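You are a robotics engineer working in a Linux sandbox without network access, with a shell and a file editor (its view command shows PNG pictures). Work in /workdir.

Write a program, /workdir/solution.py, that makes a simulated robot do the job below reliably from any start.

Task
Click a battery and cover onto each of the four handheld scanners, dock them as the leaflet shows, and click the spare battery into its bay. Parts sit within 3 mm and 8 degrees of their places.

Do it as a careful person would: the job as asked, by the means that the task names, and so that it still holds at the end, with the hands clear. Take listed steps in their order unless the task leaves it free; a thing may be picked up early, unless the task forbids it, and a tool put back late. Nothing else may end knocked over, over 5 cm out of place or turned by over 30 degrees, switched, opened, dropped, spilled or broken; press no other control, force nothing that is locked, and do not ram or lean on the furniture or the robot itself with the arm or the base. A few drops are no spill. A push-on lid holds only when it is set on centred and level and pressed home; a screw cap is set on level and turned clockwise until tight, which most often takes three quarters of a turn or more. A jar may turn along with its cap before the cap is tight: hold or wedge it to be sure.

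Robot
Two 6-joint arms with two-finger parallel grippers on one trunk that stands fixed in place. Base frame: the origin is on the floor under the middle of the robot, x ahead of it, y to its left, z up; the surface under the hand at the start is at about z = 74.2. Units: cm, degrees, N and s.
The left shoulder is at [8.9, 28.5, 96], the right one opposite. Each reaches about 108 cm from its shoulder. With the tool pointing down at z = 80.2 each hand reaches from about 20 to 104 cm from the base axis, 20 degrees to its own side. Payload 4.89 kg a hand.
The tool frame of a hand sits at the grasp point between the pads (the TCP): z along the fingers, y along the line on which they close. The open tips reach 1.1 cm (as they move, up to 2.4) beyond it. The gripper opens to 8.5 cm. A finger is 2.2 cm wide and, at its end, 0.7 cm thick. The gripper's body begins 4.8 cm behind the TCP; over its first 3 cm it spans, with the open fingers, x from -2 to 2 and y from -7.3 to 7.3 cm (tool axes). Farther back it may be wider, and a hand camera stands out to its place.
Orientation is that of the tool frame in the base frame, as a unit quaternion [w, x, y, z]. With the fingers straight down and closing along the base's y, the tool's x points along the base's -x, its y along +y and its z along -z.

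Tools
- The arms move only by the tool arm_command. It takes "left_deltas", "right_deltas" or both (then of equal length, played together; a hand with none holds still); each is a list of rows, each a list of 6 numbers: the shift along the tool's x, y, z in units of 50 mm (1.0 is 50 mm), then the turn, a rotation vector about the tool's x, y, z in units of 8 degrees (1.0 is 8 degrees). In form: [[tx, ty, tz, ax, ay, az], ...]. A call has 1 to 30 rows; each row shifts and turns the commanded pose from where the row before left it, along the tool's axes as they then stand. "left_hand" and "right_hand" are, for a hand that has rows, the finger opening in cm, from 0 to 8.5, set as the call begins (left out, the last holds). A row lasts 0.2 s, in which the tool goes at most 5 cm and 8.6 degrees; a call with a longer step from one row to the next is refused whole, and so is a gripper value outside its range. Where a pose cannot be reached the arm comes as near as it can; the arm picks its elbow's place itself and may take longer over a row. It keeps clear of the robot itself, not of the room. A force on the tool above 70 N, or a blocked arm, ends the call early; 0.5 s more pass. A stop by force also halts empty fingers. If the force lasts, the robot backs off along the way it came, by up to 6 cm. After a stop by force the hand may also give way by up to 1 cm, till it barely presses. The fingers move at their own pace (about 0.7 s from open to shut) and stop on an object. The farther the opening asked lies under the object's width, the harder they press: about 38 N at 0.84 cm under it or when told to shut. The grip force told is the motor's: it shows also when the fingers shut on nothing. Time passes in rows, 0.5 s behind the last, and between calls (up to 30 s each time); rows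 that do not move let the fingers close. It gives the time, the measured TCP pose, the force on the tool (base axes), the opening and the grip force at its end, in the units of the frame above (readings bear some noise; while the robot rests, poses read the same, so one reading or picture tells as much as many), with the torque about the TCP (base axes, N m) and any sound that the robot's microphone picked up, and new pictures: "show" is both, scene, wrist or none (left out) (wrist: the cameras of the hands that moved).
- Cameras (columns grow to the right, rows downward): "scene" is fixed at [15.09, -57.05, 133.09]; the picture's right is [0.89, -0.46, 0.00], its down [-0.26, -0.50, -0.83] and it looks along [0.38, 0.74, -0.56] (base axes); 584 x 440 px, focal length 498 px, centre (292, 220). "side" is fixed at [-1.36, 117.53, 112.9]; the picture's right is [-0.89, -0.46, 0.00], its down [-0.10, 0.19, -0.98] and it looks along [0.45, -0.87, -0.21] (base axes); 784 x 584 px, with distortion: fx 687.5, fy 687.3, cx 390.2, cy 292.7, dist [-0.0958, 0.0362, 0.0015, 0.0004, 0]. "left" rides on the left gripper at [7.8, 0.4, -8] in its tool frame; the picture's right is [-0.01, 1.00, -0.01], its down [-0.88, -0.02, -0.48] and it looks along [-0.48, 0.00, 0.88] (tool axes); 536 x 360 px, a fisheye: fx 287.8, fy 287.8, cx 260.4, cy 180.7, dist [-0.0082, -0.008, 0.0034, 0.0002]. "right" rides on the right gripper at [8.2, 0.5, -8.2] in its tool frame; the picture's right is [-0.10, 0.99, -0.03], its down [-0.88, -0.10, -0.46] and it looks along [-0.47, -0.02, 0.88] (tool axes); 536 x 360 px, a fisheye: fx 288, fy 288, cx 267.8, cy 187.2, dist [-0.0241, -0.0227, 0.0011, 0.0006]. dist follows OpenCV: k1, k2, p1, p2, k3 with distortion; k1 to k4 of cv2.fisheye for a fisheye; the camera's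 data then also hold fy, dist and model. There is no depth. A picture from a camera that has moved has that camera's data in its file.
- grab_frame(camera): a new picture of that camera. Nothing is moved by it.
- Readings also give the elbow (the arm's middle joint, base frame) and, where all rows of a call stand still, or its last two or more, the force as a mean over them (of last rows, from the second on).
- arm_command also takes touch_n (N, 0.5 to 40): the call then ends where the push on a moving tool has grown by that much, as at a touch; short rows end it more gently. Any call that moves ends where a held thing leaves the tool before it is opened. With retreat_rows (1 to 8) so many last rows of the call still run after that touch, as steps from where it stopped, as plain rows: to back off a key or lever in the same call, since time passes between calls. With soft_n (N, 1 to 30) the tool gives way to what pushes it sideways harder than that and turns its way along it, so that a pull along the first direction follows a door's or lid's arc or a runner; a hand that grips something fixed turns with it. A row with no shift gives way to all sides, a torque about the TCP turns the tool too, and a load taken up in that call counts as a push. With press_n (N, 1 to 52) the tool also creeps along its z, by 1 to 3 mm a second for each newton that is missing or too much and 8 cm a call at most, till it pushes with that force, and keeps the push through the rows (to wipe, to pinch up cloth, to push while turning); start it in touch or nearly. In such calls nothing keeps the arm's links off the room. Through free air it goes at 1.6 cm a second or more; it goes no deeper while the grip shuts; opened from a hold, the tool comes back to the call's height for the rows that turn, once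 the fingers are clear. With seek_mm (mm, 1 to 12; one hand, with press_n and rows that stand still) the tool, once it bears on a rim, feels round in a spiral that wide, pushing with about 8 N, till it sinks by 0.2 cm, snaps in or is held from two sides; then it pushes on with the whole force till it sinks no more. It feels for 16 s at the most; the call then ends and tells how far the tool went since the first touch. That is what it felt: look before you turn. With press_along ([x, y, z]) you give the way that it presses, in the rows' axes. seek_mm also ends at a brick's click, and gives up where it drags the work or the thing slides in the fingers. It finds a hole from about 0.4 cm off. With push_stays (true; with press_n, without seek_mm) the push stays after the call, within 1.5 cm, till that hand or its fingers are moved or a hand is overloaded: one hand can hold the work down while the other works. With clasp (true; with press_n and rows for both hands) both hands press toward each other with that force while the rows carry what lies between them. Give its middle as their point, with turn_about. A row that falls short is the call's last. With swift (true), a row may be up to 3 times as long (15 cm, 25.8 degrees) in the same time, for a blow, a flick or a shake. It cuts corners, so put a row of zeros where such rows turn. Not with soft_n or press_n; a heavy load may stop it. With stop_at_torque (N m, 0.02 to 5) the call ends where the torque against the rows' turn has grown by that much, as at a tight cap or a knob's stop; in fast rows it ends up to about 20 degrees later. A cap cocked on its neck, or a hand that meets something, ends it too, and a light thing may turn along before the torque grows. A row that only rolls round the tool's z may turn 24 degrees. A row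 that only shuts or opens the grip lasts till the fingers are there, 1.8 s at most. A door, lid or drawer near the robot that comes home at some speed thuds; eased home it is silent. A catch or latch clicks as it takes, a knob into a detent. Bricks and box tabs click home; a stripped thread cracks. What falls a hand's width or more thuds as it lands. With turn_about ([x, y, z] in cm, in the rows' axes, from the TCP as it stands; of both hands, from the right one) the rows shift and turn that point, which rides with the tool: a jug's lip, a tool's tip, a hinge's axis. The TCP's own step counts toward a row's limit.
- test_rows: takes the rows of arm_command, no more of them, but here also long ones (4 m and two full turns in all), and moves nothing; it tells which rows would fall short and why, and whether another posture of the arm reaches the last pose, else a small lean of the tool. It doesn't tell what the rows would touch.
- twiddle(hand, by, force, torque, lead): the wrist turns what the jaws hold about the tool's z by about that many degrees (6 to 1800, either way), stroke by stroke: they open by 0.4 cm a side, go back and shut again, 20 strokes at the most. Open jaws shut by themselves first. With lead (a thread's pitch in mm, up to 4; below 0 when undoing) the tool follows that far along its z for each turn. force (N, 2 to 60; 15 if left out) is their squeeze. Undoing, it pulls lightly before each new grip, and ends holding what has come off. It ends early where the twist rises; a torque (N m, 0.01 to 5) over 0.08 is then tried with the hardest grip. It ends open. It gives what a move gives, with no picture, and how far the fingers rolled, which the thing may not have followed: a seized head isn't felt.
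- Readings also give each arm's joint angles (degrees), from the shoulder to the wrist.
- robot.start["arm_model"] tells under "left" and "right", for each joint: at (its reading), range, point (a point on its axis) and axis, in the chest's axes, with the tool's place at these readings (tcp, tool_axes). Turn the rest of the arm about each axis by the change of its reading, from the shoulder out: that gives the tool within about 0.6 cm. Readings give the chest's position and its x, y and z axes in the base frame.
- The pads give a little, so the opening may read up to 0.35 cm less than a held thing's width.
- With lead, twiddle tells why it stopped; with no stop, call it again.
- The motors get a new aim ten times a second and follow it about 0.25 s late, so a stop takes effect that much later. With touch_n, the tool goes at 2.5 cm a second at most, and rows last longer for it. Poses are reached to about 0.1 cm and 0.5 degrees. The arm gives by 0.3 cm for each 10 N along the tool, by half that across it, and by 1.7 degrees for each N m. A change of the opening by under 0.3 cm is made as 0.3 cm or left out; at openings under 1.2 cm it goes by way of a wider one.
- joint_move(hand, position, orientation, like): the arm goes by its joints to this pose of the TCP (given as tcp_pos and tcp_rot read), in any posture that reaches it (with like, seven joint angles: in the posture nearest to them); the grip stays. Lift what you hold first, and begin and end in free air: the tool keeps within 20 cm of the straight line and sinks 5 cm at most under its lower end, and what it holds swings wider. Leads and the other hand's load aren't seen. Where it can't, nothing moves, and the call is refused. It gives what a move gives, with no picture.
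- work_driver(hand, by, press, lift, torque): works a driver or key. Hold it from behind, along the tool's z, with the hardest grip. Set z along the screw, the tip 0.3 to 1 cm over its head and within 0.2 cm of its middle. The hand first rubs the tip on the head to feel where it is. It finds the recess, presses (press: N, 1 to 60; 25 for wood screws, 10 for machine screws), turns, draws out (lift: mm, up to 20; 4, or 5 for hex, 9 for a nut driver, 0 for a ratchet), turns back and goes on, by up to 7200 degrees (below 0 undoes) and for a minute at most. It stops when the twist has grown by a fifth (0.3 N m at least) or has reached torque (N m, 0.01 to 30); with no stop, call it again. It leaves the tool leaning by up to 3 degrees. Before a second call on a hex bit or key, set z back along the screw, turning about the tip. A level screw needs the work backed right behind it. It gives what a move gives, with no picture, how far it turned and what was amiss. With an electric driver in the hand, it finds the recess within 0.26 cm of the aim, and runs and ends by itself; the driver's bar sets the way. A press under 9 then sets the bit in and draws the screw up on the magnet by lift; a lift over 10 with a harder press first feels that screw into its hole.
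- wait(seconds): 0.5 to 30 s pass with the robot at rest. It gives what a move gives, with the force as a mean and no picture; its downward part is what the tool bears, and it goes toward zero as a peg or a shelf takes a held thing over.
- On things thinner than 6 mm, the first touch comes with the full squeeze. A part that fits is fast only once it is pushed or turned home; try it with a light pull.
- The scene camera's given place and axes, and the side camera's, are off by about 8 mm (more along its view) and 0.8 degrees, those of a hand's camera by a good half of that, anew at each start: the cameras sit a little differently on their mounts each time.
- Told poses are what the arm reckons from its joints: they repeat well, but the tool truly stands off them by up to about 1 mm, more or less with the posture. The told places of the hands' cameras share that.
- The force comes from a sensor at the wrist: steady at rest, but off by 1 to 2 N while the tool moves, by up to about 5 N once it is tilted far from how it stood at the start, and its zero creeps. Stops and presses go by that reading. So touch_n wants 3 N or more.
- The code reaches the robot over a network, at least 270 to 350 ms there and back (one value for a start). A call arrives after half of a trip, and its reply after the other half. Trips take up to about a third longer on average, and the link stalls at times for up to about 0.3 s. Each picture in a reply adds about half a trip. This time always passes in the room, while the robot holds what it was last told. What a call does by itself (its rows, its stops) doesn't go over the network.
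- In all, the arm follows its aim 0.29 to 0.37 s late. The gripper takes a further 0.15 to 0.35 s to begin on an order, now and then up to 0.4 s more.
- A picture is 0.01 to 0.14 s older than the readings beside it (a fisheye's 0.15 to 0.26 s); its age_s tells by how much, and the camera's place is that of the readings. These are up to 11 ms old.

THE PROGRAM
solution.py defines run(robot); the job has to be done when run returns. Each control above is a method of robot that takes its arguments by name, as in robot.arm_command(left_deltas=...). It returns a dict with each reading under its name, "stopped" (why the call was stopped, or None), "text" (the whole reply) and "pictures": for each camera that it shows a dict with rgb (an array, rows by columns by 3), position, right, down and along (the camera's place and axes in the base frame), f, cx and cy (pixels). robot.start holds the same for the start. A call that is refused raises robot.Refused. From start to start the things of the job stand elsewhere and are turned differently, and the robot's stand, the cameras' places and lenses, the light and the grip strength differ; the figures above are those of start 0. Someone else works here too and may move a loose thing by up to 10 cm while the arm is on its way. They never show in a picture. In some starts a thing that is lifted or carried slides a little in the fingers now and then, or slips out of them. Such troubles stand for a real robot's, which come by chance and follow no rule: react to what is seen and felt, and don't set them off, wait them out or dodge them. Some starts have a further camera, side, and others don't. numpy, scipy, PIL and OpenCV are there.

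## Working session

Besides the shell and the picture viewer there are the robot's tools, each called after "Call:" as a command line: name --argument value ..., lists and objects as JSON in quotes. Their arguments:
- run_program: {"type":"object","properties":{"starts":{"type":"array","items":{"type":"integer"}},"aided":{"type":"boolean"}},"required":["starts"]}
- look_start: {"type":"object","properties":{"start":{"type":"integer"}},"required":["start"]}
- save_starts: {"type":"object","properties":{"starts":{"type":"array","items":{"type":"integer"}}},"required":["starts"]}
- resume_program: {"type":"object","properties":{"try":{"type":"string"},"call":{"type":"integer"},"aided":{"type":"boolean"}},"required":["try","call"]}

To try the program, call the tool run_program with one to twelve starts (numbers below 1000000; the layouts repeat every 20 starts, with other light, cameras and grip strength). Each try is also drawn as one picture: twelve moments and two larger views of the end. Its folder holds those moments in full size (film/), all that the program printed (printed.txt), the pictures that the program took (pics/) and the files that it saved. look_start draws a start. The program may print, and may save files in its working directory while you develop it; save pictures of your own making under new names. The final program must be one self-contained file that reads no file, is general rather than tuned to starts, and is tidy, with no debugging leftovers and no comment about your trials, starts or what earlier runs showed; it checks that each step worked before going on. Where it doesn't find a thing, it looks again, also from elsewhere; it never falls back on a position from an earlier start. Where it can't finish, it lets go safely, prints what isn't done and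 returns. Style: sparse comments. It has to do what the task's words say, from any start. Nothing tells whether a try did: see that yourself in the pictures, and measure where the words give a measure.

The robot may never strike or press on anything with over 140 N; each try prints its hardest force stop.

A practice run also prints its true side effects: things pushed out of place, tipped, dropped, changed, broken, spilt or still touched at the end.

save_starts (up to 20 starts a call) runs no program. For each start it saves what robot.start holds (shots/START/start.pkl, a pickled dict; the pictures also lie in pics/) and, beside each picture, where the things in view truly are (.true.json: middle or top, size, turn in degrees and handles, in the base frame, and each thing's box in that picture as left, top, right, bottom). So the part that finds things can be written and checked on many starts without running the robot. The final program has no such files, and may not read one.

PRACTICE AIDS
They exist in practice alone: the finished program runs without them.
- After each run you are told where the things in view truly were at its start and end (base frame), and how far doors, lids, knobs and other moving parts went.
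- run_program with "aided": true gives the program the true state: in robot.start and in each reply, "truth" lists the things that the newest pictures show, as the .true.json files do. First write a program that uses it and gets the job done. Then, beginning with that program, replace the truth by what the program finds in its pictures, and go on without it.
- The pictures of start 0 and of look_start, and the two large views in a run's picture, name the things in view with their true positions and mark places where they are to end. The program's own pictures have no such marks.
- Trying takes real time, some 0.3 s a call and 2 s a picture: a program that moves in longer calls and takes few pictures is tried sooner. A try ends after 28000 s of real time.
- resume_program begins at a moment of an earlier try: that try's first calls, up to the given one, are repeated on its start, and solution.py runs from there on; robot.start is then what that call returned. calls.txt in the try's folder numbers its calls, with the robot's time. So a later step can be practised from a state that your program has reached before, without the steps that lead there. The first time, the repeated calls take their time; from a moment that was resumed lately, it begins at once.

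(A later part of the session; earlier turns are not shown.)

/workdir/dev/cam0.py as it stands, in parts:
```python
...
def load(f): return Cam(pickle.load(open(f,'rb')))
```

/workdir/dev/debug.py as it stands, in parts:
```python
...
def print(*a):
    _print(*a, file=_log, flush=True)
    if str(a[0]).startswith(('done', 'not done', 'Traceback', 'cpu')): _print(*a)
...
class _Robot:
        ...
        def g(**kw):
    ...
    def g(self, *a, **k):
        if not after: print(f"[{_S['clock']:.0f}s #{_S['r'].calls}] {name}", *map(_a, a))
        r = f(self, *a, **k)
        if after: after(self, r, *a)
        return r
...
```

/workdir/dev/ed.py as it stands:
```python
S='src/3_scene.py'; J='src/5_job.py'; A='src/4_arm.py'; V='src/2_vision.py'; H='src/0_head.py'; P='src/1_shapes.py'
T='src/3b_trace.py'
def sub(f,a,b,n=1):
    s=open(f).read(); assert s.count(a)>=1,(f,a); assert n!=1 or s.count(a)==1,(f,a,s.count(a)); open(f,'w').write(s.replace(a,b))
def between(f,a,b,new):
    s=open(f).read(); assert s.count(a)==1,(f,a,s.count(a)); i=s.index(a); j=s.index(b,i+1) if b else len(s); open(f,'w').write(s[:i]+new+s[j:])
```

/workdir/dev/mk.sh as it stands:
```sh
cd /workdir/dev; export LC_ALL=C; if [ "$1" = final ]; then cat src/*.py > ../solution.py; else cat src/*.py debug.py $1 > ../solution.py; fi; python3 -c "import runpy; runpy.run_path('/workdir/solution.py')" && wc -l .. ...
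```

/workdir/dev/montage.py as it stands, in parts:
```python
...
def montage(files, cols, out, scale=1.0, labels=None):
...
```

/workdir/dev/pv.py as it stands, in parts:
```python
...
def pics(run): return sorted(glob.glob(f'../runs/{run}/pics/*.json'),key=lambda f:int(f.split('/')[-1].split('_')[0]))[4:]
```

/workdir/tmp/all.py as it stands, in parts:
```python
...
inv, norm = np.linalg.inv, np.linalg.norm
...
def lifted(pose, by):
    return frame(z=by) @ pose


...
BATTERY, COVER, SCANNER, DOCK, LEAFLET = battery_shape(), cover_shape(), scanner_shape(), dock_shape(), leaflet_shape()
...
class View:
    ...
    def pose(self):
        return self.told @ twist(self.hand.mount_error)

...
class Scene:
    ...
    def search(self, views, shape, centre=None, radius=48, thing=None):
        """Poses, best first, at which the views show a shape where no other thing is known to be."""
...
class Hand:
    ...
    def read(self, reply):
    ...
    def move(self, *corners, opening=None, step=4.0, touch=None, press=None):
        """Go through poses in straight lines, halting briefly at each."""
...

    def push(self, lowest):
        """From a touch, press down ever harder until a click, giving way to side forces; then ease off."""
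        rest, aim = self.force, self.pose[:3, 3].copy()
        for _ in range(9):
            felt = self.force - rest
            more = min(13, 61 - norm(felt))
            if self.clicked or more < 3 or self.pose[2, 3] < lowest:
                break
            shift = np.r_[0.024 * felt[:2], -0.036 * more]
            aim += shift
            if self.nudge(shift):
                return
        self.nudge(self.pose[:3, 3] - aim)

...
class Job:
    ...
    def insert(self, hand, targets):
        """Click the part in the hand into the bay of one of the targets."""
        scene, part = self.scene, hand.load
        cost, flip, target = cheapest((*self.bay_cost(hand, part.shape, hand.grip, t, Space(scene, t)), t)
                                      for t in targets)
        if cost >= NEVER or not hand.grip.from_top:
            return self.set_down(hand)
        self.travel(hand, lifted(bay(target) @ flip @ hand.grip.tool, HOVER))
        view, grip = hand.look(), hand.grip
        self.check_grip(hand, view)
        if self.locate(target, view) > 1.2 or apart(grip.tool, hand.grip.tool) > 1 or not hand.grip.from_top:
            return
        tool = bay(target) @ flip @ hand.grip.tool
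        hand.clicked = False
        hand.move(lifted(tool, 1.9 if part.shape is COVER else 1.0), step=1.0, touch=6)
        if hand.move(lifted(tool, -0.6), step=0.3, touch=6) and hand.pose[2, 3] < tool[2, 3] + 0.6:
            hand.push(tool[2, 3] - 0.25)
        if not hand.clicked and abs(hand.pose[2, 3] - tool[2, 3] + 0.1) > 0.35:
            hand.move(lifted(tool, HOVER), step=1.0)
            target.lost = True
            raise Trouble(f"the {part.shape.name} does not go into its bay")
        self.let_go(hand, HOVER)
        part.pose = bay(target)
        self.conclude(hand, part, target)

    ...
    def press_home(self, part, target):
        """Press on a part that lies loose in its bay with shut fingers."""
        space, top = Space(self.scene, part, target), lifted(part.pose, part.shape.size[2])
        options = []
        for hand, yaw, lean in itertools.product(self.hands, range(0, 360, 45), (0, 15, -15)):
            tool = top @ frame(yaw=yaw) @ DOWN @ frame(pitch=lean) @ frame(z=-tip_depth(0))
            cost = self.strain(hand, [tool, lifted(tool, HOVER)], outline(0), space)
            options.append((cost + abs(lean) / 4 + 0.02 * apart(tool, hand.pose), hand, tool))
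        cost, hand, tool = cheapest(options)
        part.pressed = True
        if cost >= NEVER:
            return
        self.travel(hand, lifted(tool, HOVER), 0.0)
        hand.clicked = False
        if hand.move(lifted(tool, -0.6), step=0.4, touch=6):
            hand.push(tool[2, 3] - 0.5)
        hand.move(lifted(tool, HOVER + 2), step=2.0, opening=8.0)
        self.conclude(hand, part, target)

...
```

```bash
cd /workdir/dev && grep -B13 -A9 '] press_home' ../runs/048_start7011/log.txt | cut -c1-150 | head -48; echo ======; grep -B12 -A1 'does not go into' ../runs/048_start7015/log.txt | cut -c1-150; grep -B11 -A8 '] press_home' ../runs/048_start7015/log.txt | cut -c1-150 | grep -v confirm | head -60
```

```text
[265s #96] pick right COVER(47.3,-18.3,-1) grip(w4.74,p1.8,lean0,c0.0)
    v28 confirm COVER(47.3,-18.4,-1) True sup 0.85 shown 1.00 err [ 0.05 -0.02 -0.02] yaw -0.1 tilt 0
[288s #103] insert right [LOADED(51.8,-7.7,-72)]
    v29 grip COVER shift [0.05 0.03 0.02] turn [ 0.2  -0.   -0.17] sup 0.90/0.90 shown 1.00 err [0.04 0.1  0.01] yaw -0.2 tilt 0
    v29 confirm LOADED(51.8,-7.6,-71) True sup 0.96 shown 0.24 err [-0.02  0.05  0.05] yaw -0.4 tilt 0
      #107 touch_n=6.0 z=79.31 F=[-0.5, 0.3, 0.7] op=4.72 heard=None 
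      #108 nudge [52.47 -7.44 79.3 ] [-1.07  0.77 11.16] False
      #109 nudge [52.51 -7.45 79.29] [-2.93 -0.05 20.76] False
      #110 nudge [52.51 -7.42 79.26] [-4.44 -3.01 32.19] False
      #111 nudge [52.48 -7.44 78.78] [-0.61 -0.23 31.66] False
      #112 nudge [52.47 -7.46 78.8 ] [-0.38  0.26  2.45] False
    v30 confirm LOADED(51.9,-7.6,-72) True sup 0.78 shown 0.43 err [0.07 0.08 0.05] yaw -0.6 tilt 0
    v30 confirm COVER(52.5,-7.4,-71) True sup 0.93 shown 1.00 err [ 0.19  0.06 -0.04] yaw -0.1 tilt 0
[312s #115] press_home COVER(52.5,-7.4,-71) LOADED(51.9,-7.6,-72)
      #117 touch_n=6.0 z=80.88 F=[-0.2, 0.4, 1.5] op=0.0 heard=None 
      #118 nudge [52.53 -7.42 80.84] [-2.21 -0.66 11.62] False
      #119 nudge [52.57 -7.42 80.83] [-2.24 -1.89 20.79] False
      #120 nudge [52.57 -7.43 80.81] [-3.41 -1.69 32.12] False
      #121 nudge [52.53 -7.45 80.68] [-4.5  -0.59 38.92] True
      #122 nudge [52.53 -7.42 80.76] [-1.    0.59  3.37] True
    v31 confirm COVERED(51.9,-7.6,-71) True sup 0.97 shown 0.94 err [-0.02  0.05  0.05] yaw -0.3 tilt 0
[333s #124] pick left COVER(53.6,45.5,132) grip(w4.74,p1.8,lean0,c0.0)
    v32 confirm COVER(53.6,45.6,132) True sup 0.92 shown 1.00 err [ 0.11  0.07 -0.02] yaw 0.1 tilt 0
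[354s #131] insert left [LOADED(47.4,24.0,-97)]
    v33 grip COVER shift [0.02 0.02 0.02] turn [-0.24  0.    0.13] sup 0.94/0.94 shown 1.00 err [ 0.05 -0.    0.02] yaw -0.2 tilt 0
    v33 confirm LOADED(47.4,24.0,-97) True sup 1.00 shown 0.20 err [-0.02  0.02  0.05] yaw -0.1 tilt 0
      #135 touch_n=6.0 z=79.34 F=[0.3, 0.1, 0.7] op=4.72 heard=None 
      #136 nudge [48.13 23.89 79.33] [-1.78  0.65 13.28] False
      #137 nudge [48.14 23.89 79.3 ] [-1.39  1.3  23.39] False
      #138 nudge [48.22 23.94 78.83] [ 0.45 -0.31 24.8 ] False
      #139 nudge [48.23 23.94 78.84] [-0.11  0.71  3.55] False
    v34 confirm LOADED(47.6,24.0,-97) True sup 0.97 shown 0.43 err [0.11 0.04 0.05] yaw -0.2 tilt 0
    v34 confirm COVER(48.3,24.0,-97) True sup 0.92 shown 1.00 err [ 0.18 -0.04 -0.04] yaw -0.2 tilt 0
[375s #142] press_home COVER(48.3,24.0,-97) LOADED(47.6,24.0,-97)
      #144 touch_n=6.0 z=80.85 F=[0.3, 0.1, 0.7] op=0.0 heard=None 
      #145 nudge [48.34 23.98 80.82] [-1.94  0.92 12.33] False
      #146 nudge [48.33 23.96 80.8 ] [-2.23  1.62 22.68] False
      #147 nudge [48.35 23.94 80.83] [-3.41  1.06 35.45] False
      #148 nudge [48.3  23.97 80.71] [-4.45  0.28 43.89] True
      #149 nudge [48.31 23.98 80.76] [-0.06  0.78  3.07] True
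    v35 confirm COVERED(47.6,24.0,-97) True sup 1.00 shown 0.94 err [-0.02 -0.01  0.05] yaw -0.2 tilt 0
[395s #151] pick right COVER(64.3,-16.6,5) grip(w4.74,p1.8,lean0,c0.0)
    v36 confirm COVER(64.3,-16.7,4) True sup 0.87 shown 1.00 err [ 0.07  0.01 -0.02] yaw -0.9 tilt 0
======
    v26 confirm BATTERY(71.3,-4.6,93) True sup 1.00 shown 1.00 err [ 0.01  0.05 -0.12] yaw -0.7 tilt 0
[274s #90] insert right [SCANNER(52.7,10.3,-73)]
    v27 grip BATTERY shift [ 0.04 -0.03 -0.48] turn [-0.34  0.   -0.39] sup 1.00/1.00 shown 1.00 err [-0.06  0.01 -0.13] yaw 0.2 tilt 1
    v27 confirm SCANNER(52.7,10.3,-73) True sup 0.97 shown 0.37 err [-0.1   0.02 -0.17] yaw -0.2 tilt 0
      #94 touch_n=6.0 z=79.03 F=[0.0, 0.0, 0.8] op=3.61 heard=None 
      #95 nudge [53.36 10.48 79.02] [-1.81 -1.53 10.64] False
      #96 nudge [53.35 10.49 79.01] [-1.08 -2.45 18.94] False
      #97 nudge [53.39 10.49 79.01] [-3.7  -1.74 29.36] False
      #98 nudge [53.38 10.49 79.  ] [-3.24 -2.61 39.16] False
      #99 nudge [53.38 10.48 78.83] [-1.96 -3.27 43.99] False
      #100 nudge [53.4  10.51 78.42] [-0.38 -0.76 45.04] False
      #101 nudge [53.44 10.52 78.48] [-0.74 -1.29  4.08] False
the battery does not go into its bay
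[298s #102] hunt SCANNER(52.7,10.3,-73)
      #166 touch_n=6.0 z=78.38 F=[-0.6, -0.4, 0.5] op=4.71 heard=None 
      #167 nudge [53.18 17.94 78.37] [-2.46  0.38 12.48] False
      #168 nudge [53.18 17.95 78.37] [-3.42  0.01 22.34] False
      #169 nudge [53.18 17.92 78.36] [-5.1   3.22 34.82] False
      #170 nudge [53.2  17.95 78.18] [-4.32 -0.12 41.88] False
      #171 nudge [53.21 17.95 78.02] [-2.38 -0.18 47.61] False
      #172 nudge [53.21 17.94 78.  ] [-4.79  0.34 60.13] False
      #173 nudge [53.22 17.94 78.05] [-1.52 -0.15  3.42] False
[472s #176] press_home COVER(53.2,18.0,-75) LOADED(52.5,17.8,-75)
      #178 touch_n=6.0 z=80.05 F=[-0.1, -0.2, 1.5] op=0.0 heard=None 
      #179 nudge [53.27 17.92 80.02] [-3.09  0.83 12.52] False
      #180 nudge [53.26 17.93 80.  ] [-2.53  0.01 22.31] False
      #181 nudge [53.24 17.93 79.96] [-3.23 -0.46 34.41] False
      #182 nudge [53.21 17.92 79.88] [-5.19  2.62 42.29] True
      #183 nudge [53.18 17.93 79.93] [ 0.46 -0.79  3.33] True
[493s #185] pick right COVER(85.5,-11.4,85) grip(w6.74,p1.8,lean0,c1.5)
--
    v42 grip COVER shift [ 0.04 -0.03  0.03] turn [ 0.    0.3  -0.13] sup 0.85/0.85 shown 1.00 err [-0.1   0.02 -0.07] yaw -0.0 tilt 1
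      #196 touch_n=6.0 z=77.99 F=[0.1, -0.2, 0.3] op=6.72 heard=None 
      #197 nudge [56.04  2.62 77.97] [-1.48 -1.54 11.01] False
      #198 nudge [56.04  2.62 77.96] [-2.65 -1.5  19.74] False
      #199 nudge [56.04  2.62 77.95] [-2.35 -2.22 29.93] False
      #200 nudge [56.06  2.63 77.83] [-2.99 -1.74 38.07] False
      #201 nudge [56.03  2.61 77.56] [-2.42  0.05 41.32] False
      #202 nudge [56.04  2.62 77.6 ] [-0.42 -0.75  2.71] False
[544s #205] press_home COVER(56.0,2.7,-76) LOADED(55.4,2.5,-76)
      #207 touch_n=6.0 z=79.99 F=[0.2, -0.2, 0.2] op=0.0 heard=None 
      #208 nudge [55.99  2.73 79.96] [-2.21 -1.81 10.15] False
      #209 nudge [55.99  2.72 79.94] [-2.76 -1.15 18.72] False
      #210 nudge [55.96  2.75 79.92] [-3.03 -3.6  29.48] False
      #211 nudge [55.96  2.75 79.91] [-3.29 -2.85 37.78] False
      #212 nudge [55.95  2.73 79.81] [-3.21 -3.7  46.64] True
      #213 nudge [55.96  2.72 79.89] [-0.2  -0.67  3.03] True
--
      #226 touch_n=6.0 z=77.95 F=[-0.1, -0.5, -0.1] op=6.72 heard=None 
      #227 nudge [53.51 10.48 77.93] [-0.53  0.67 11.05] False
      #228 nudge [53.56 10.48 77.92] [-2.07  0.53 20.69] False
      #229 nudge [53.55 10.52 77.91] [-3.16  0.66 32.49] False
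      #230 nudge [53.56 10.51 77.69] [-2.75 -0.14 37.85] False
      #231 nudge [53.56 10.5  77.57] [-3.33  3.05 47.25] False
      #232 nudge [53.56 10.5  77.57] [-2.28 -1.59 58.19] False
      #233 nudge [53.5  10.52 77.59] [-0.29 -0.19  3.08] False
[617s #236] press_home COVER(53.5,10.6,-73) LOADED(52.9,10.4,-73)
      #238 touch_n=6.0 z=80.05 F=[-0.5, -0.5, 1.4] op=0.0 heard=None 
      #239 nudge [53.46 10.62 80.02] [-2.68  1.42 11.9 ] False
      #240 nudge [53.47 10.63 80.  ] [-3.48  1.25 21.22] False
      #241 nudge [53.49 10.65 79.99] [-4.7   1.34 32.7 ] False
      #242 nudge [53.44 10.67 79.9 ] [-5.26  0.92 40.05] True
      #243 nudge [53.44 10.67 79.95] [-0.69 -0.05  3.21] True
[640s #245] pick left COVERED(51.4,26.8,-82) grip(w5.6,p1.8,lean0,c0.0)
```

```bash
cd /workdir/dev && cat > t57.py <<'E'
import glob,re,sys,numpy as np,os
N=0
for d in sorted(glob.glob('../runs/0[234]*')):
    if not os.path.exists(d+'/log.txt'): continue
    cur=[];z0=None;kind=''
    for l in open(d+'/log.txt'):
        m=re.search(r'nudge \[(.*?)\] \[(.*?)\] (\w+)',l)
        if m: cur.append((round(z0-float(m[1].split()[2]),2),round(np.linalg.norm([float(x) for x in m[2].split()])),m[3][0])); continue
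        if cur:
            N+=1
            if any(s>0.28 and c=='F' for s,f,c in cur) or max(f for s,f,c in cur)>56: print(d[8:],kind,' '.join(f'{s}/{f}{c}' for s,f,c in cur[:-1]))
            cur=[]
        if l.startswith('['): kind=l.split('] ')[1].split()[0]
        if m:=re.search(r'touch_n=6.0 z=(\S+)',l): z0=float(m[1])
print(N)
E
python3 t57.py
```

```text
Traceback (most recent call last):
  File "/workdir/dev/t57.py", line 8, in <module>
    if m: cur.append((round(z0-float(m[1].split()[2]),2),round(np.linalg.norm([float(x) for x in m[2].split()])),m[3][0])); continue
                            ~~^~~~~~~~~~~~~~~~~~~~~~~
TypeError: unsupported operand type(s) for -: 'NoneType' and 'float'
```

```bash
cd /workdir/dev && sed -i 's/z0=None/z0=0/; s/touch_n=6.0 z/touch_n=\\S+ z/' t57.py && python3 t57.py | cut -c1-130 | tail -50
```

```text
020_start215 insert 0.01/10F 0.02/18F 0.03/28F 0.19/33F 0.45/36F
022_start221  0.0/6F 0.01/13F 0.01/19F 0.06/26F 0.08/32F 0.41/34F 0.92/34F 1.36/34F
022_start221  0.01/5F 0.02/13F 0.03/19F 0.05/26F 0.07/32F 0.52/33F 0.99/34F 1.44/33FTraceback (most recent call last):
  File "/workdir/dev/t57.py", line 13, in <module>
    if l.startswith('['): kind=l.split('] ')[1].split()[0]
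                               ~~~~~~~~~~~~~^^^
IndexError: list index out of range
```

```bash
cd /workdir/dev && sed -i "s/if l.startswith('\['):/if l.startswith('[') and '] ' in l:/" t57.py && python3 t57.py | cut -c1-130 | tail -50
```

```text
020_start215 insert 0.01/10F 0.02/18F 0.03/28F 0.19/33F 0.45/36F
022_start221  0.0/6F 0.01/13F 0.01/19F 0.06/26F 0.08/32F 0.41/34F 0.92/34F 1.36/34F
022_start221  0.01/5F 0.02/13F 0.03/19F 0.05/26F 0.07/32F 0.52/33F 0.99/34F 1.44/33F
024_start227 insert 0.01/11F 0.02/20F 0.03/33F 0.34/35F 0.52/42F
024_start227 insert 0.02/10F 0.03/19F 0.03/30F 0.3/35F 0.53/40F
024_start227 insert 0.02/10F 0.02/18F 0.03/28F 0.24/35F 0.52/37F
024_start227 insert 0.02/12F 0.03/21F 0.05/31F 0.35/34F 0.52/42F
024_start227 insert 0.01/11F 0.02/20F 0.02/31F 0.52/31F
024_start227 insert 0.02/12F 0.02/19F 0.03/30F 0.46/29F
024_start227 insert 0.01/11F 0.01/19F 0.02/30F 0.21/33F 0.46/38F
025_start242 insert 0.02/9F 0.03/16F 0.09/25F 0.11/32F 0.11/41F 0.12/48F 0.12/57F 0.12/60F
025_start243 insert 0.02/11F 0.02/21F 0.03/33F 0.04/42F 0.04/53F 0.04/59F
048_start7011 insert 0.01/11F 0.02/21F 0.05/33F 0.53/32F
048_start7011 insert 0.01/13F 0.04/23F 0.51/25F
048_start7015 insert 0.01/11F 0.02/19F 0.02/30F 0.03/39F 0.2/44F 0.61/45F
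048_start7015 insert 0.01/13F 0.01/23F 0.02/35F 0.2/42F 0.36/48F 0.38/60F
048_start7015 insert 0.02/11F 0.03/20F 0.04/30F 0.16/38F 0.43/41F
048_start7015 insert 0.02/11F 0.03/21F 0.04/33F 0.26/38F 0.38/47F 0.38/58F
751
```

```bash
cd /workdir/dev && python3 - <<'E'
from ed import *
sub(A,'''    def push(self, lowest):
        """From a touch, press down ever harder until a click, giving way to side forces; then ease off."""
        rest, aim = self.force, self.pose[:3, 3].copy()
''','''    def push(self, stroke):
        """From a touch, press down ever harder until a click, giving way to side forces; then ease off."""
        rest, aim, lowest = self.force, self.pose[:3, 3].copy(), self.pose[2, 3] - stroke
''')
sub(J,"hand.push(tool[2, 3] - 0.25)","hand.push(0.3)")
sub(J,'''        if hand.move(lifted(tool, -0.6), step=0.4, touch=6):
            hand.push(tool[2, 3] - 0.5)
''','''        if hand.move(lifted(tool, -0.6), step=0.4, touch=6) and hand.pose[2, 3] < tool[2, 3] + 0.8:
            hand.push(0.7)
''')
E
grep -h -A1 '] press_home' ../runs/0[234]*/log.txt | grep -c touch_n; python3 - <<'E'
# height of the touch in press_home over the planned top
import glob,re,pickle,os,numpy as np
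tip=np.sqrt(33.05-.55**2)-3.3
for d in sorted(glob.glob('/workdir/runs/0[234]*')):
    if not os.path.exists(d+'/ground.pkl') or not os.path.exists(d+'/log.txt'): continue
    L=open(d+'/log.txt').read().split('\n'); z=pickle.load(open(d+'/ground.pkl','rb'))['z']; o=[]
    for i,l in enumerate(L):
        if '] press_home' in l and (m:=re.search(r' z=(\S+)',L[i+1])):
            o.append(round(float(float(m[1])-z-tip-(1.6 if 'DOCK' in l else 1.88)-(1.63 if 'home COVER' in l else 1.3)),2))
    if o: print(d[14:],o)
E
```

```text
19
020_start215 [0.09]
024_start227 [0.06, 0.05, 0.05, 0.1, 0.09, 0.1, 0.07]
025_start242 [0.09]
025_start243 [0.13]
034_start271 [0.11]
034_start272 [0.1]
034_start278 [0.06]
034_start285 [0.18]
048_start7011 [0.1, 0.07]
048_start7015 [0.19, 0.13, 0.19]
```

```bash
cd /workdir/dev && bash mk.sh final && awk 'length>120' ../solution.py; md5sum ../solution.py; diff ../solution.py ../tmp/final_047.py
```

```text
1921 ../solution.py
ed1f87ddeefc51e8b50477992bfb46fb  ../solution.py
1248c1248
<     def push(self, stroke):
---
>     def push(self, lowest):
1250c1250
<         rest, aim, lowest = self.force, self.pose[:3, 3].copy(), self.pose[2, 3] - stroke
---
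>         rest, aim = self.force, self.pose[:3, 3].copy()
1686c1686
<             hand.push(0.3)
---
>             hand.push(tool[2, 3] - 0.25)
1722,1723c1722,1723
<         if hand.move(lifted(tool, -0.6), step=0.4, touch=6) and hand.pose[2, 3] < tool[2, 3] + 0.8:
<             hand.push(0.7)
---
>         if hand.move(lifted(tool, -0.6), step=0.4, touch=6):
>             hand.push(tool[2, 3] - 0.5)
```

Call:
run_program --starts '[8000,8001,8002,8003,8004,8005,8006,8007,8008,8009]'

```text
start 8000: the program ran to its end; ended at 1011 s after 408 calls; force stops 0; side effects: none; picture: runs/049_start8000/film.png
truly, at the start (base frame, cm): charging dock middle [65.8, 8.7, 76.3], turned -88.0 degrees; handheld scanner middle [38.2, 33.9, 75.3], turned -3.0 degrees; handheld scanner middle [43.9, 12.9, 75.3], turned -58.0 degrees; handheld scanner middle [45.5, 1.6, 75.3], turned -84.0 degrees; handheld scanner middle [48.2, -11.1, 75.3], turned -79.0 degrees; scanner battery middle [67.8, 39.5, 74.8], turned 29.0 degrees; scanner battery middle [47.3, 38.6, 74.8], turned -11.0 degrees; scanner battery middle [55.3, -22.2, 74.8], turned 20.0 degrees; scanner battery middle [77.1, 3.8, 74.8], turned -161.0 degrees; scanner battery middle [45.3, 29.4, 74.8], turned 83.0 degrees; battery cover middle [46.1, -22.3, 75.0], turned -4.0 degrees; battery cover middle [58.3, 32.5, 75.0], turned 158.0 degrees; battery cover middle [64.5, -18.2, 75.0], turned 28.0 degrees; battery cover middle [58.7, 44.7, 75.0], turned 63.0 degrees; orange plug middle [64.5, 51.0, 74.8], turned -101.0 degrees; orange plug middle [61.1, 58.2, 74.8], turned -86.0 degrees
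truly, at the end (base frame, cm): charging dock middle [65.8, 8.7, 76.3], turned -88.0 degrees; handheld scanner middle [68.9, 22.1, 83.0], turned 92.0 degrees; handheld scanner middle [69.5, 4.5, 83.0], turned 92.0 degrees; handheld scanner middle [69.3, 13.2, 83.0], turned 92.0 degrees; handheld scanner middle [69.9, -4.4, 83.0], turned 92.0 degrees; scanner battery middle [62.9, 8.6, 76.2], turned 92.0 degrees; scanner battery middle [70.9, 4.5, 83.6], turned -88.0 degrees; scanner battery middle [71.2, -4.4, 83.6], turned -88.0 degrees; scanner battery middle [70.6, 13.2, 83.6], turned -88.0 degrees; scanner battery middle [70.3, 22.1, 83.6], turned 92.0 degrees; battery cover middle [71.4, -4.4, 83.6], turned -88.0 degrees; battery cover middle [70.8, 13.2, 83.6], turned 92.0 degrees; battery cover middle [70.5, 22.1, 83.6], turned 92.0 degrees; battery cover middle [71.1, 4.5, 83.6], turned 92.0 degrees; orange lead middle [47.2, 54.5, 74.5]; small parcel middle [55.6, -43.3, 78.7], turned -73.0 degrees
the left hand missed the battery
done

start 8001: the program ran to its end; ended at 869 s after 315 calls; force stops 0; side effects: none; picture: runs/049_start8001/film.png
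truly, at the start (base frame, cm): charging dock middle [77.1, -7.5, 76.2], turned -102.0 degrees; handheld scanner middle [87.7, -12.6, 75.2], turned -20.0 degrees; handheld scanner middle [58.4, -1.1, 75.2], turned -105.0 degrees; handheld scanner middle [57.2, -12.3, 75.2], turned -103.0 degrees; handheld scanner middle [56.9, -21.2, 75.2], turned -105.0 degrees; scanner battery middle [66.9, 10.7, 74.7], turned -164.0 degrees; scanner battery middle [58.3, 8.7, 74.7], turned 119.0 degrees; scanner battery middle [79.2, 16.8, 74.7], turned -60.0 degrees; scanner battery middle [100.8, 19.7, 74.7], turned 129.0 degrees; scanner battery middle [80.3, -34.6, 74.7], turned -109.0 degrees; battery cover middle [48.0, -34.7, 74.9], turned 9.0 degrees; battery cover middle [58.1, -32.2, 74.9], turned -27.0 degrees; battery cover middle [69.7, -34.8, 74.9], turned 118.0 degrees; battery cover middle [61.6, 19.7, 74.9], turned -133.0 degrees; small parcel middle [55.2, -48.2, 78.1], turned -97.0 degrees; small parcel middle [69.1, -51.6, 77.5], turned -96.0 degrees
truly, at the end (base frame, cm): charging dock middle [77.1, -7.5, 76.2], turned -102.0 degrees; handheld scanner middle [79.5, -12.5, 82.9], turned 78.0 degrees; handheld scanner middle [77.7, -21.2, 82.9], turned 78.0 degrees; handheld scanner middle [83.3, 4.7, 82.9], turned 78.0 degrees; handheld scanner middle [81.5, -4.0, 82.9], turned 78.0 degrees; scanner battery middle [74.2, -6.9, 76.2], turned -102.0 degrees; scanner battery middle [79.1, -21.5, 83.5], turned 78.0 degrees; scanner battery middle [84.7, 4.4, 83.5], turned -102.0 degrees; scanner battery middle [82.8, -4.3, 83.5], turned -102.0 degrees; scanner battery middle [80.9, -12.8, 83.5], turned -102.0 degrees; battery cover middle [84.9, 4.3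, 83.5], turned 78.0 degrees; battery cover middle [83.0, -4.3, 83.5], turned -102.0 degrees; battery cover middle [81.1, -12.8, 83.5], turned 78.0 degrees; battery cover middle [79.2, -21.5, 83.5], turned -102.0 degrees; small parcel middle [54.4, -56.3, 78.7], turned -96.0 degrees; small parcel middle [55.2, -48.2, 78.1], turned -97.0 degrees
done

start 8002: the program ran to its end; ended at 819 s after 308 calls; force stops 0; side effects: none; picture: runs/049_start8002/film.png
truly, at the start (base frame, cm): charging dock middle [76.5, 20.3, 76.6], turned -91.0 degrees; handheld scanner middle [55.7, 31.0, 75.6], turned -66.0 degrees; handheld scanner middle [59.0, 23.2, 75.6], turned -73.0 degrees; handheld scanner middle [59.1, 15.3, 75.6], turned -78.0 degrees; handheld scanner middle [59.9, 2.1, 75.6], turned -108.0 degrees; scanner battery middle [61.3, 50.5, 75.2], turned 138.0 degrees; scanner battery middle [50.3, 50.3, 75.2], turned 25.0 degrees; scanner battery middle [79.8, -1.9, 75.2], turned -103.0 degrees; scanner battery middle [55.2, 41.6, 75.2], turned -80.0 degrees; scanner battery middle [66.4, -7.7, 75.2], turned -15.0 degrees; battery cover middle [58.6, -8.4, 75.3], turned 148.0 degrees; battery cover middle [80.7, 44.1, 75.3], turned -100.0 degrees; battery cover middle [87.5, 24.3, 75.3], turned 166.0 degrees; battery cover middle [92.0, -5.4, 75.3], turned 163.0 degrees; small parcel middle [65.1, -24.6, 78.5], turned -70.0 degrees; small parcel middle [68.0, -32.1, 79.1], turned -69.0 degrees
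truly, at the end (base frame, cm): charging dock middle [76.5, 20.3, 76.6], turned -91.0 degrees; handheld scanner middle [79.8, 7.1, 83.3], turned 89.0 degrees; handheld scanner middle [79.9, 15.9, 83.3], turned 89.0 degrees; handheld scanner middle [80.1, 24.7, 83.3], turned 89.0 degrees; handheld scanner middle [80.2, 33.4, 83.3], turned 89.0 degrees; scanner battery middle [81.3, 15.8, 83.9], turned 89.0 degrees; scanner battery middle [81.2, 7.1, 83.9], turned 89.0 degrees; scanner battery middle [81.6, 33.4, 83.9], turned -91.0 degrees; scanner battery middle [81.4, 24.7, 83.9], turned -91.0 degrees; scanner battery middle [73.6, 20.4, 76.6], turned 89.0 degrees; battery cover middle [81.8, 33.4, 83.9], turned 89.0 degrees; battery cover middle [81.4, 7.1, 83.9], turned 89.0 degrees; battery cover middle [81.5, 15.8, 83.9], turned 89.0 degrees; battery cover middle [81.6, 24.6, 83.9], turned 89.0 degrees; orange plug middle [48.2, 57.8, 75.1], turned -68.0 degrees; orange plug middle [50.0, 63.0, 75.1], turned -75.0 degrees
the scanner slipped out of the left hand
done

start 8003: the program ran to its end; ended at 1088 s after 432 calls; force stops 0; side effects: none; picture: runs/049_start8003/film.png
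truly, at the start (base frame, cm): charging dock middle [75.6, 14.0, 75.6], turned -78.0 degrees; handheld scanner middle [52.4, 27.7, 74.6], turned -86.0 degrees; handheld scanner middle [57.9, 15.1, 74.6], turned -80.0 degrees; handheld scanner middle [57.1, 5.7, 74.6], turned -76.0 degrees; handheld scanner middle [62.5, -2.8, 74.6], turned -76.0 degrees; scanner battery middle [58.2, 41.3, 74.2], turned 26.0 degrees; scanner battery middle [68.9, 40.5, 74.2], turned 77.0 degrees; scanner battery middle [56.3, -13.1, 74.2], turned -170.0 degrees; scanner battery middle [45.9, 40.6, 74.2], turned -173.0 degrees; scanner battery middle [84.8, 26.7, 74.2], turned -168.0 degrees; battery cover middle [71.0, -10.5, 74.3], turned -43.0 degrees; battery cover middle [68.9, 49.0, 74.3], turned -132.0 degrees; battery cover middle [95.8, -16.5, 74.3], turned -161.0 degrees; battery cover middle [88.5, -7.8, 74.3], turned 3.0 degrees; orange plug middle [48.8, 51.8, 74.1], turned -39.0 degrees; orange lead middle [59.1, 56.9, 73.9]
truly, at the end (base frame, cm): charging dock middle [75.6, 14.0, 75.6], turned -78.0 degrees; handheld scanner middle [81.9, 1.8, 82.3], turned 102.0 degrees; handheld scanner middle [80.0, 10.4, 82.3], turned 102.0 degrees; handheld scanner middle [78.2, 19.0, 82.3], turned 102.0 degrees; handheld scanner middle [76.3, 27.6, 82.3], turned 102.0 degrees; scanner battery middle [72.7, 13.4, 75.6], turned 102.0 degrees; scanner battery middle [81.4, 10.7, 82.9], turned -78.0 degrees; scanner battery middle [77.7, 27.9, 82.9], turned -78.0 degrees; scanner battery middle [83.2, 2.1, 82.9], turned -78.0 degrees; scanner battery middle [79.5, 19.2, 82.9], turned -78.0 degrees; battery cover middle [77.9, 28.0, 82.9], turned -78.0 degrees; battery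 cover middle [83.4, 2.1, 82.9], turned -78.0 degrees; battery cover middle [79.7, 19.3, 82.9], turned -78.0 degrees; battery cover middle [81.6, 10.7, 82.9], turned 102.0 degrees; orange plug middle [45.2, 57.7, 74.1], turned -107.0 degrees; orange plug middle [48.8, 51.8, 74.1], turned -39.0 degrees
done

start 8004: the program ran to its end; ended at 859 s after 319 calls; force stops 0; side effects: none; picture: runs/049_start8004/film.png
truly, at the start (base frame, cm): charging dock middle [72.4, -7.9, 76.7], turned -100.0 degrees; handheld scanner middle [59.2, 8.3, 75.7], turned -99.0 degrees; handheld scanner middle [55.7, 0.5, 75.7], turned -103.0 degrees; handheld scanner middle [54.1, -10.0, 75.7], turned -97.0 degrees; handheld scanner middle [53.6, -19.5, 75.7], turned -106.0 degrees; scanner battery middle [56.6, 23.2, 75.3], turned -179.0 degrees; scanner battery middle [55.4, -29.8, 75.3], turned 100.0 degrees; scanner battery middle [89.9, 19.8, 75.3], turned 107.0 degrees; scanner battery middle [86.1, -3.4, 75.3], turned 143.0 degrees; scanner battery middle [78.3, 22.0, 75.3], turned 167.0 degrees; battery cover middle [47.1, -25.4, 75.5], turned -100.0 degrees; battery cover middle [61.9, 18.2, 75.5], turned 163.0 degrees; battery cover middle [64.1, -37.5, 75.5], turned -31.0 degrees; battery cover middle [74.2, -38.3, 75.5], turned -152.0 degrees; small parcel middle [53.6, -49.5, 78.6], turned -103.0 degrees; small parcel middle [52.0, -57.4, 79.2], turned -102.0 degrees
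truly, at the end (base frame, cm): charging dock middle [72.4, -7.9, 76.7], turned -100.0 degrees; handheld scanner middle [73.6, -21.5, 83.4], turned 80.0 degrees; handheld scanner middle [78.4, 4.5, 83.4], turned 80.0 degrees; handheld scanner middle [76.8, -4.3, 83.4], turned 80.0 degrees; handheld scanner middle [75.2, -12.9, 83.4], turned 80.0 degrees; scanner battery middle [69.6, -7.4, 76.7], turned -101.0 degrees; scanner battery middle [76.5, -13.2, 84.0], turned 80.0 degrees; scanner battery middle [79.7, 4.2, 84.0], turned -100.0 degrees; scanner battery middle [78.1, -4.5, 84.0], turned 80.0 degrees; scanner battery middle [74.9, -21.7, 84.0], turned 80.0 degrees; battery cover middle [78.3, -4.6, 84.0], turned -100.0 degrees; battery cover middle [75.1, -21.8, 84.0], turned 80.0 degrees; battery cover middle [76.7, -13.2, 84.0], turned -100.0 degrees; battery cover middle [79.9, 4.2, 84.0], turned -100.0 degrees; small parcel middle [52.0, -57.4, 79.2], turned -102.0 degrees; small parcel middle [53.6, -49.5, 78.6], turned -103.0 degrees
done

start 8005: the program ran to its end; ended at 822 s after 311 calls; force stops 0; side effects: none; picture: runs/049_start8005/film.png
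truly, at the start (base frame, cm): charging dock middle [73.7, -24.9, 75.7], turned -102.0 degrees; handheld scanner middle [60.0, -7.9, 74.7], turned 64.0 degrees; handheld scanner middle [56.9, -17.3, 74.7], turned -108.0 degrees; handheld scanner middle [55.5, -25.8, 74.7], turned -113.0 degrees; handheld scanner middle [53.2, -36.0, 74.7], turned -94.0 degrees; scanner battery middle [85.4, -28.0, 74.2], turned -30.0 degrees; scanner battery middle [58.6, 2.3, 74.2], turned -113.0 degrees; scanner battery middle [69.9, 9.3, 74.2], turned 40.0 degrees; scanner battery middle [65.9, -51.3, 74.2], turned -164.0 degrees; scanner battery middle [91.9, -6.6, 74.2], turned 163.0 degrees; battery cover middle [74.5, -0.8, 74.4], turned 4.0 degrees; battery cover middle [57.8, -47.5, 74.4], turned 17.0 degrees; battery cover middle [81.6, -44.8, 74.4], turned -179.0 degrees; battery cover middle [45.8, -51.4, 74.4], turned -128.0 degrees; orange plug middle [64.0, 16.6, 74.2], turned -98.0 degrees; orange plug middle [65.4, 23.2, 74.2], turned -114.0 degrees
truly, at the end (base frame, cm): charging dock middle [73.7, -24.9, 75.7], turned -102.0 degrees; handheld scanner middle [74.3, -38.5, 82.4], turned 78.0 degrees; handheld scanner middle [76.2, -29.9, 82.4], turned 78.0 degrees; handheld scanner middle [78.1, -21.3, 82.4], turned 78.0 degrees; handheld scanner middle [80.0, -12.7, 82.4], turned 78.0 degrees; scanner battery middle [79.5, -21.6, 83.0], turned -102.0 degrees; scanner battery middle [70.8, -24.2, 75.7], turned -103.0 degrees; scanner battery middle [75.6, -38.8, 83.0], turned -102.0 degrees; scanner battery middle [81.3, -13.0, 83.0], turned -102.0 degrees; scanner battery middle [77.5, -30.2, 83.0], turned 78.0 degrees; battery cover middle [75.8, -38.8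, 83.0], turned 78.0 degrees; battery cover middle [79.6, -21.6, 83.0], turned 78.0 degrees; battery cover middle [77.7, -30.2, 83.0], turned -102.0 degrees; battery cover middle [81.5, -13.0, 83.0], turned 78.0 degrees; small parcel middle [51.0, -65.6, 77.6], turned -99.0 degrees; small parcel middle [49.9, -73.6, 78.2], turned -98.0 degrees
the scanner slipped out of the left hand
done

start 8006: the program ran to its end; ended at 1256 s after 463 calls; force stops 0; side effects: none; picture: runs/049_start8006/film.png
truly, at the start (base frame, cm): charging dock middle [63.6, 0.0, 75.2], turned -89.0 degrees; handheld scanner middle [45.6, 15.5, 74.2], turned -98.0 degrees; handheld scanner middle [46.8, 6.1, 74.2], turned -80.0 degrees; handheld scanner middle [47.9, -2.7, 74.2], turned -89.0 degrees; handheld scanner middle [47.3, -14.4, 74.2], turned -79.0 degrees; scanner battery middle [44.1, 23.5, 73.7], turned -2.0 degrees; scanner battery middle [78.0, -26.6, 73.7], turned 96.0 degrees; scanner battery middle [44.2, 31.2, 73.7], turned 119.0 degrees; scanner battery middle [75.0, 16.5, 73.7], turned -107.0 degrees; scanner battery middle [54.4, -21.8, 73.7], turned -164.0 degrees; battery cover middle [41.0, -25.9, 73.9], turned -149.0 degrees; battery cover middle [64.3, -28.6, 73.9], turned -49.0 degrees; battery cover middle [56.4, 29.5, 73.9], turned -136.0 degrees; battery cover middle [68.9, 29.9, 73.9], turned -119.0 degrees; small parcel middle [45.7, -41.7, 77.1], turned -90.0 degrees; small parcel middle [59.9, -43.4, 76.5], turned -89.0 degrees
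truly, at the end (base frame, cm): charging dock middle [63.6, 0.0, 75.2], turned -89.0 degrees; handheld scanner middle [67.2, -4.4, 81.9], turned 91.0 degrees; handheld scanner middle [67.0, 13.3, 81.9], turned 91.0 degrees; handheld scanner middle [67.2, -13.1, 81.9], turned 91.0 degrees; handheld scanner middle [67.1, 4.5, 81.9], turned 91.0 degrees; scanner battery middle [68.6, -4.4, 82.5], turned 91.0 degrees; scanner battery middle [68.5, 4.5, 82.5], turned -89.0 degrees; scanner battery middle [68.4, 13.3, 82.5], turned 91.0 degrees; scanner battery middle [68.6, -13.1, 82.5], turned -89.0 degrees; scanner battery middle [60.7, 0.0, 75.2], turned 91.0 degrees; battery cover middle [68.7, 4.5, 82.5], turned -89.0 degrees; battery cover middle [68.8, -13.1, 82.5], turned -89.0 degrees; battery cover middle [68.8, -4.4, 82.5], turned -89.0 degrees; battery cover middle [68.6, 13.3, 82.5], turned -89.0 degrees; small parcel middle [45.9, -49.8, 77.7], turned -89.0 degrees; small parcel middle [46.1, -57.8, 76.4], turned -89.0 degrees
a dock is no longer in its place
the battery slipped out of the right hand
a dock is nowhere to be seen
a dock is nowhere to be seen
a dock is nowhere to be seen
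a dock is nowhere to be seen
a dock is nowhere to be seen
a dock is nowhere to be seen
done

start 8007: the program ran to its end; ended at 839 s after 315 calls; force stops 0; side effects: none; picture: runs/049_start8007/film.png
truly, at the start (base frame, cm): charging dock middle [79.2, 0.1, 76.1], turned -84.0 degrees; handheld scanner middle [60.1, 17.5, 75.1], turned -100.0 degrees; handheld scanner middle [60.8, 5.7, 75.1], turned -72.0 degrees; handheld scanner middle [62.1, -6.0, 75.1], turned -80.0 degrees; handheld scanner middle [62.7, -15.9, 75.1], turned -73.0 degrees; scanner battery middle [64.8, 34.9, 74.6], turned -140.0 degrees; scanner battery middle [54.9, 32.3, 74.6], turned -37.0 degrees; scanner battery middle [59.9, -25.0, 74.6], turned -167.0 degrees; scanner battery middle [73.8, 33.6, 74.6], turned 167.0 degrees; scanner battery middle [88.4, 30.8, 74.6], turned -152.0 degrees; battery cover middle [80.0, 24.5, 74.8], turned 128.0 degrees; battery cover middle [67.8, -25.0, 74.8], turned 12.0 degrees; battery cover middle [82.1, -25.1, 74.8], turned 11.0 degrees; battery cover middle [94.2, -22.0, 74.8], turned -16.0 degrees; orange plug middle [56.2, 40.6, 74.6], turned -89.0 degrees; orange plug middle [55.2, 44.6, 74.6], turned -61.0 degrees
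truly, at the end (base frame, cm): charging dock middle [79.2, 0.1, 76.1], turned -84.0 degrees; handheld scanner middle [84.2, -12.7, 82.8], turned 96.0 degrees; handheld scanner middle [82.3, 4.9, 82.8], turned 96.0 degrees; handheld scanner middle [83.2, -4.0, 82.8], turned 96.0 degrees; handheld scanner middle [81.3, 13.5, 82.8], turned 97.0 degrees; scanner battery middle [83.6, 5.0, 83.4], turned -84.0 degrees; scanner battery middle [85.5, -12.6, 83.4], turned -84.0 degrees; scanner battery middle [82.6, 13.7, 83.4], turned -83.0 degrees; scanner battery middle [76.3, -0.2, 76.1], turned -84.0 degrees; scanner battery middle [84.5, -3.8, 83.4], turned -84.0 degrees; battery cover middle [85.7, -12.6, 83.4], turned 96.0 degrees; battery cover middle [82.8, 13.7, 83.4], turned 97.0 degrees; battery cover middle [84.7, -3.8, 83.4], turned -84.0 degrees; battery cover middle [83.8, 5.0, 83.4], turned -84.0 degrees; orange plug middle [49.7, 53.4, 74.6], turned 6.0 degrees; orange plug middle [53.3, 53.8, 74.6], turned 6.0 degrees
done

start 8008: the program ran to its end; ended at 894 s after 341 calls; force stops 0; side effects: none; picture: runs/049_start8008/film.png
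truly, at the start (base frame, cm): charging dock middle [72.7, 16.1, 76.9], turned -89.0 degrees; handheld scanner middle [51.8, 30.6, 75.9], turned -67.0 degrees; handheld scanner middle [56.8, 16.5, 75.9], turned -156.0 degrees; handheld scanner middle [86.9, 9.6, 75.9], turned 180.0 degrees; handheld scanner middle [56.5, -1.3, 75.9], turned -90.0 degrees; scanner battery middle [76.1, -10.7, 75.4], turned -57.0 degrees; scanner battery middle [74.0, 43.1, 75.4], turned -57.0 degrees; scanner battery middle [65.3, 43.8, 75.4], turned -144.0 degrees; scanner battery middle [44.8, 48.8, 75.4], turned 102.0 degrees; scanner battery middle [66.6, 54.3, 75.4], turned 122.0 degrees; battery cover middle [53.9, -14.4, 75.6], turned 9.0 degrees; battery cover middle [62.0, -12.5, 75.6], turned -161.0 degrees; battery cover middle [50.0, 39.1, 75.6], turned 78.0 degrees; battery cover middle [92.7, -5.9, 75.6], turned -48.0 degrees; orange plug middle [46.0, 54.7, 75.4], turned -80.0 degrees; small parcel middle [63.6, -25.4, 78.7], turned -82.0 degrees
truly, at the end (base frame, cm): charging dock middle [72.7, 16.1, 76.9], turned -89.0 degrees; handheld scanner middle [76.3, 11.7, 83.6], turned 91.0 degrees; handheld scanner middle [76.2, 20.5, 83.6], turned 91.0 degrees; handheld scanner middle [76.4, 2.9, 83.6], turned 91.0 degrees; handheld scanner middle [76.0, 29.3, 83.6], turned 91.0 degrees; scanner battery middle [77.4, 29.3, 84.2], turned -89.0 degrees; scanner battery middle [77.8, 2.9, 84.2], turned -89.0 degrees; scanner battery middle [77.5, 20.5, 84.2], turned -89.0 degrees; scanner battery middle [77.7, 11.7, 84.2], turned 91.0 degrees; scanner battery middle [69.8, 16.0, 76.8], turned 91.0 degrees; battery cover middle [77.6, 29.3, 84.2], turned 91.0 degrees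; battery cover middle [78.0, 3.0, 84.2], turned -89.0 degrees; battery cover middle [77.9, 11.7, 84.2], turned 91.0 degrees; battery cover middle [77.7, 20.5, 84.2], turned -89.0 degrees; orange plug middle [46.0, 54.7, 75.4], turned -80.0 degrees; orange plug middle [46.3, 59.0, 75.4], turned -87.0 degrees
done

start 8009: the program ran to its end; ended at 1040 s after 388 calls; force stops 0; side effects: none; picture: runs/049_start8009/film.png
truly, at the start (base frame, cm): charging dock middle [70.7, 11.3, 75.4], turned 86.0 degrees; handheld scanner middle [68.4, 35.0, 74.4], turned -83.0 degrees; handheld scanner middle [51.9, 13.5, 74.4], turned -88.0 degrees; handheld scanner middle [51.8, 2.7, 74.4], turned 102.0 degrees; handheld scanner middle [53.6, -8.8, 74.4], turned -97.0 degrees; scanner battery middle [42.6, 36.8, 74.0], turned -5.0 degrees; scanner battery middle [52.7, 36.9, 74.0], turned 32.0 degrees; scanner battery middle [83.6, 2.1, 74.0], turned 170.0 degrees; scanner battery middle [88.8, 43.4, 74.0], turned -18.0 degrees; scanner battery middle [65.7, 43.9, 74.0], turned -107.0 degrees; battery cover middle [51.1, -21.6, 74.2], turned 38.0 degrees; battery cover middle [60.2, -20.3, 74.2], turned -33.0 degrees; battery cover middle [70.3, -17.7, 74.2], turned 107.0 degrees; battery cover middle [81.6, -15.2, 74.2], turned 101.0 degrees; orange plug middle [45.2, 42.4, 73.9], turned -98.0 degrees; orange lead middle [58.3, 46.8, 73.7]
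truly, at the end (base frame, cm): charging dock middle [70.7, 11.3, 75.4], turned 86.0 degrees; handheld scanner middle [66.9, 7.2, 82.1], turned -94.0 degrees; handheld scanner middle [66.3, -1.6, 82.1], turned -94.0 degrees; handheld scanner middle [67.5, 15.9, 82.1], turned -94.0 degrees; handheld scanner middle [68.1, 24.8, 82.1], turned -94.0 degrees; scanner battery middle [73.6, 11.1, 75.4], turned 86.0 degrees; scanner battery middle [64.9, -1.5, 82.7], turned -94.0 degrees; scanner battery middle [66.7, 24.9, 82.7], turned -94.0 degrees; scanner battery middle [66.1, 16.0, 82.7], turned 86.0 degrees; scanner battery middle [65.5, 7.3, 82.7], turned 86.0 degrees; battery cover middle [66.5, 24.9, 82.7], turned -94.0 degrees; battery cover middle [66.0, 16.0, 82.7], turned -94.0 degrees; battery cover middle [65.3, 7.3, 82.7], turned -94.0 degrees; battery cover middle [64.8, -1.5, 82.7], turned -94.0 degrees; orange plug middle [44.7, 53.2, 73.9], turned -52.0 degrees; orange plug middle [40.9, 61.7, 73.9], turned 9.0 degrees
the scanner slipped out of the left hand
the scanner slipped out of the left hand
done
```

```bash
cd /workdir/dev && cat pv.py; cat cal.py | head -30; python3 - <<'E'
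from pv import *
fs=pics('049_start8006'); C=[l.split() for l in open('../runs/049_start8006/calls.txt')]; g=[(int(c[0]),round(float(c[1]))) for c in C if c[-1]=='grab_frame']
print(len(fs),len(g))
print(' '.join(f"{i}:{f.split('/')[-1][4]}{','.join(map(str,np.round(json.load(open(f))['position']).astype(int)))}(#{g[i][0]})" for i,f in list(enumerate(fs))[60:]))
E
```

```text
from t46 import *
def picview(f,cams,mounts,opening=8.5):
    d=json.load(open(f)); d['rgb']=cv2.imread(f[:-4]+'png')[...,::-1]; n='left' if 'left' in f.split('/')[-1] else 'right'
    h=FakeHand(n); h.mount_error=mounts[n]
    return View(d,h,camera_pose(d)@inv(cams[n]),opening)
def pics(run): return sorted(glob.glob(f'../runs/{run}/pics/*.json'),key=lambda f:int(f.split('/')[-1].split('_')[0]))[4:]
from sets import *
import os
def calsets(W=None,part=None):
    for i,(s,ov,cl,T,bench) in enumerate(sets(W)):
        if part is not None and i%2!=part: continue
        sc=Scene(); f=f'../tmp/cal_{s}.pkl'
        if os.path.exists(f):
            M,sc.bench,TH=pickle.load(open(f,'rb')); sc.calibrated=True
            for v in ov: v.hand.mount_error=M[v.hand.name]
            sc.things=[Thing({x.name:x for x in WANTED}[n],p) for n,p in TH]
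        else:
            for sh in (SCANNER,BATTERY): sc.discover(ov,sh)
            calibrate(ov+cl,sc); sc.discover(ov+cl,DOCK); calibrate(ov+cl,sc)
            pickle.dump(({v.hand.name:v.hand.mount_error for v in ov},sc.bench,[(t.shape.name,t.pose) for t in sc.things]),open(f,'wb'))
        yield s,ov,cl,T,sc
LEAF=pickle.load(open('../tmp/leaf.pkl','rb'))
121 121
60:r58,-32,88(#297) 61:r51,-1,87(#303) 62:l57,2,104(#307) 63:r63,0,95(#310) 64:r57,9,93(#312) 65:l50,5,91(#315) 66:l56,-8,92(#317) 67:r60,-2,105(#320) 68:r65,-4,112(#322) 69:r60,4,111(#324) 70:l60,35,116(#327) 71:l60,13,116(#329) 72:r59,-39,116(#332) 73:r59,-17,116(#334) 74:r60,-2,105(#336) 75:r65,-4,111(#338) 76:r60,4,111(#340) 77:l76,22,116(#343) 78:l76,0,116(#345) 79:r75,-26,116(#348) 80:r75,-4,116(#350) 81:r60,-2,105(#352) 82:r66,-4,112(#354) 83:r60,4,111(#356) 84:l70,28,116(#359) 85:l70,6,116(#361) 86:r69,-32,116(#364) 87:r69,-10,116(#366) 88:r60,-2,105(#368) 89:r65,-4,111(#370) 90:r60,3,112(#372) 91:l60,35,116(#375) 92:l60,13,116(#377) 93:r59,-39,116(#380) 94:r59,-17,116(#382) 95:r60,-2,105(#384) 96:r65,-4,111(#386) 97:r60,3,111(#388) 98:l76,22,116(#391) 99:l76,0,116(#393) 100:r75,-26,116(#396) 101:r75,-4,116(#398) 102:r60,-2,105(#400) 103:r66,-4,111(#402) 104:r60,4,111(#404) 105:l70,28,116(#407) 106:l70,6,116(#409) 107:r69,-32,116(#412) 108:r69,-10,116(#414) 109:r60,-2,105(#416) 110:r54,5,92(#423) 111:l51,0,87(#431) 112:l51,-1,86(#440) 113:l58,-5,99(#442) 114:l58,-14,99(#444) 115:l57,13,99(#446) 116:l58,4,99(#448) 117:l58,4,99(#455) 118:l58,-5,99(#457) 119:l58,-14,99(#459) 120:l58,13,99(#461)
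```

```bash
cd /workdir/dev && python3 - <<'E'
from pv import *
fs=pics('049_start8006'); ks=[61,63,67,68,109,111]
montage([cv2.imread(fs[k][:-4]+'png') for k in ks],3,'../tmp/m1.png',1,[str(k) for k in ks])
E
```

```text
(no output)
```

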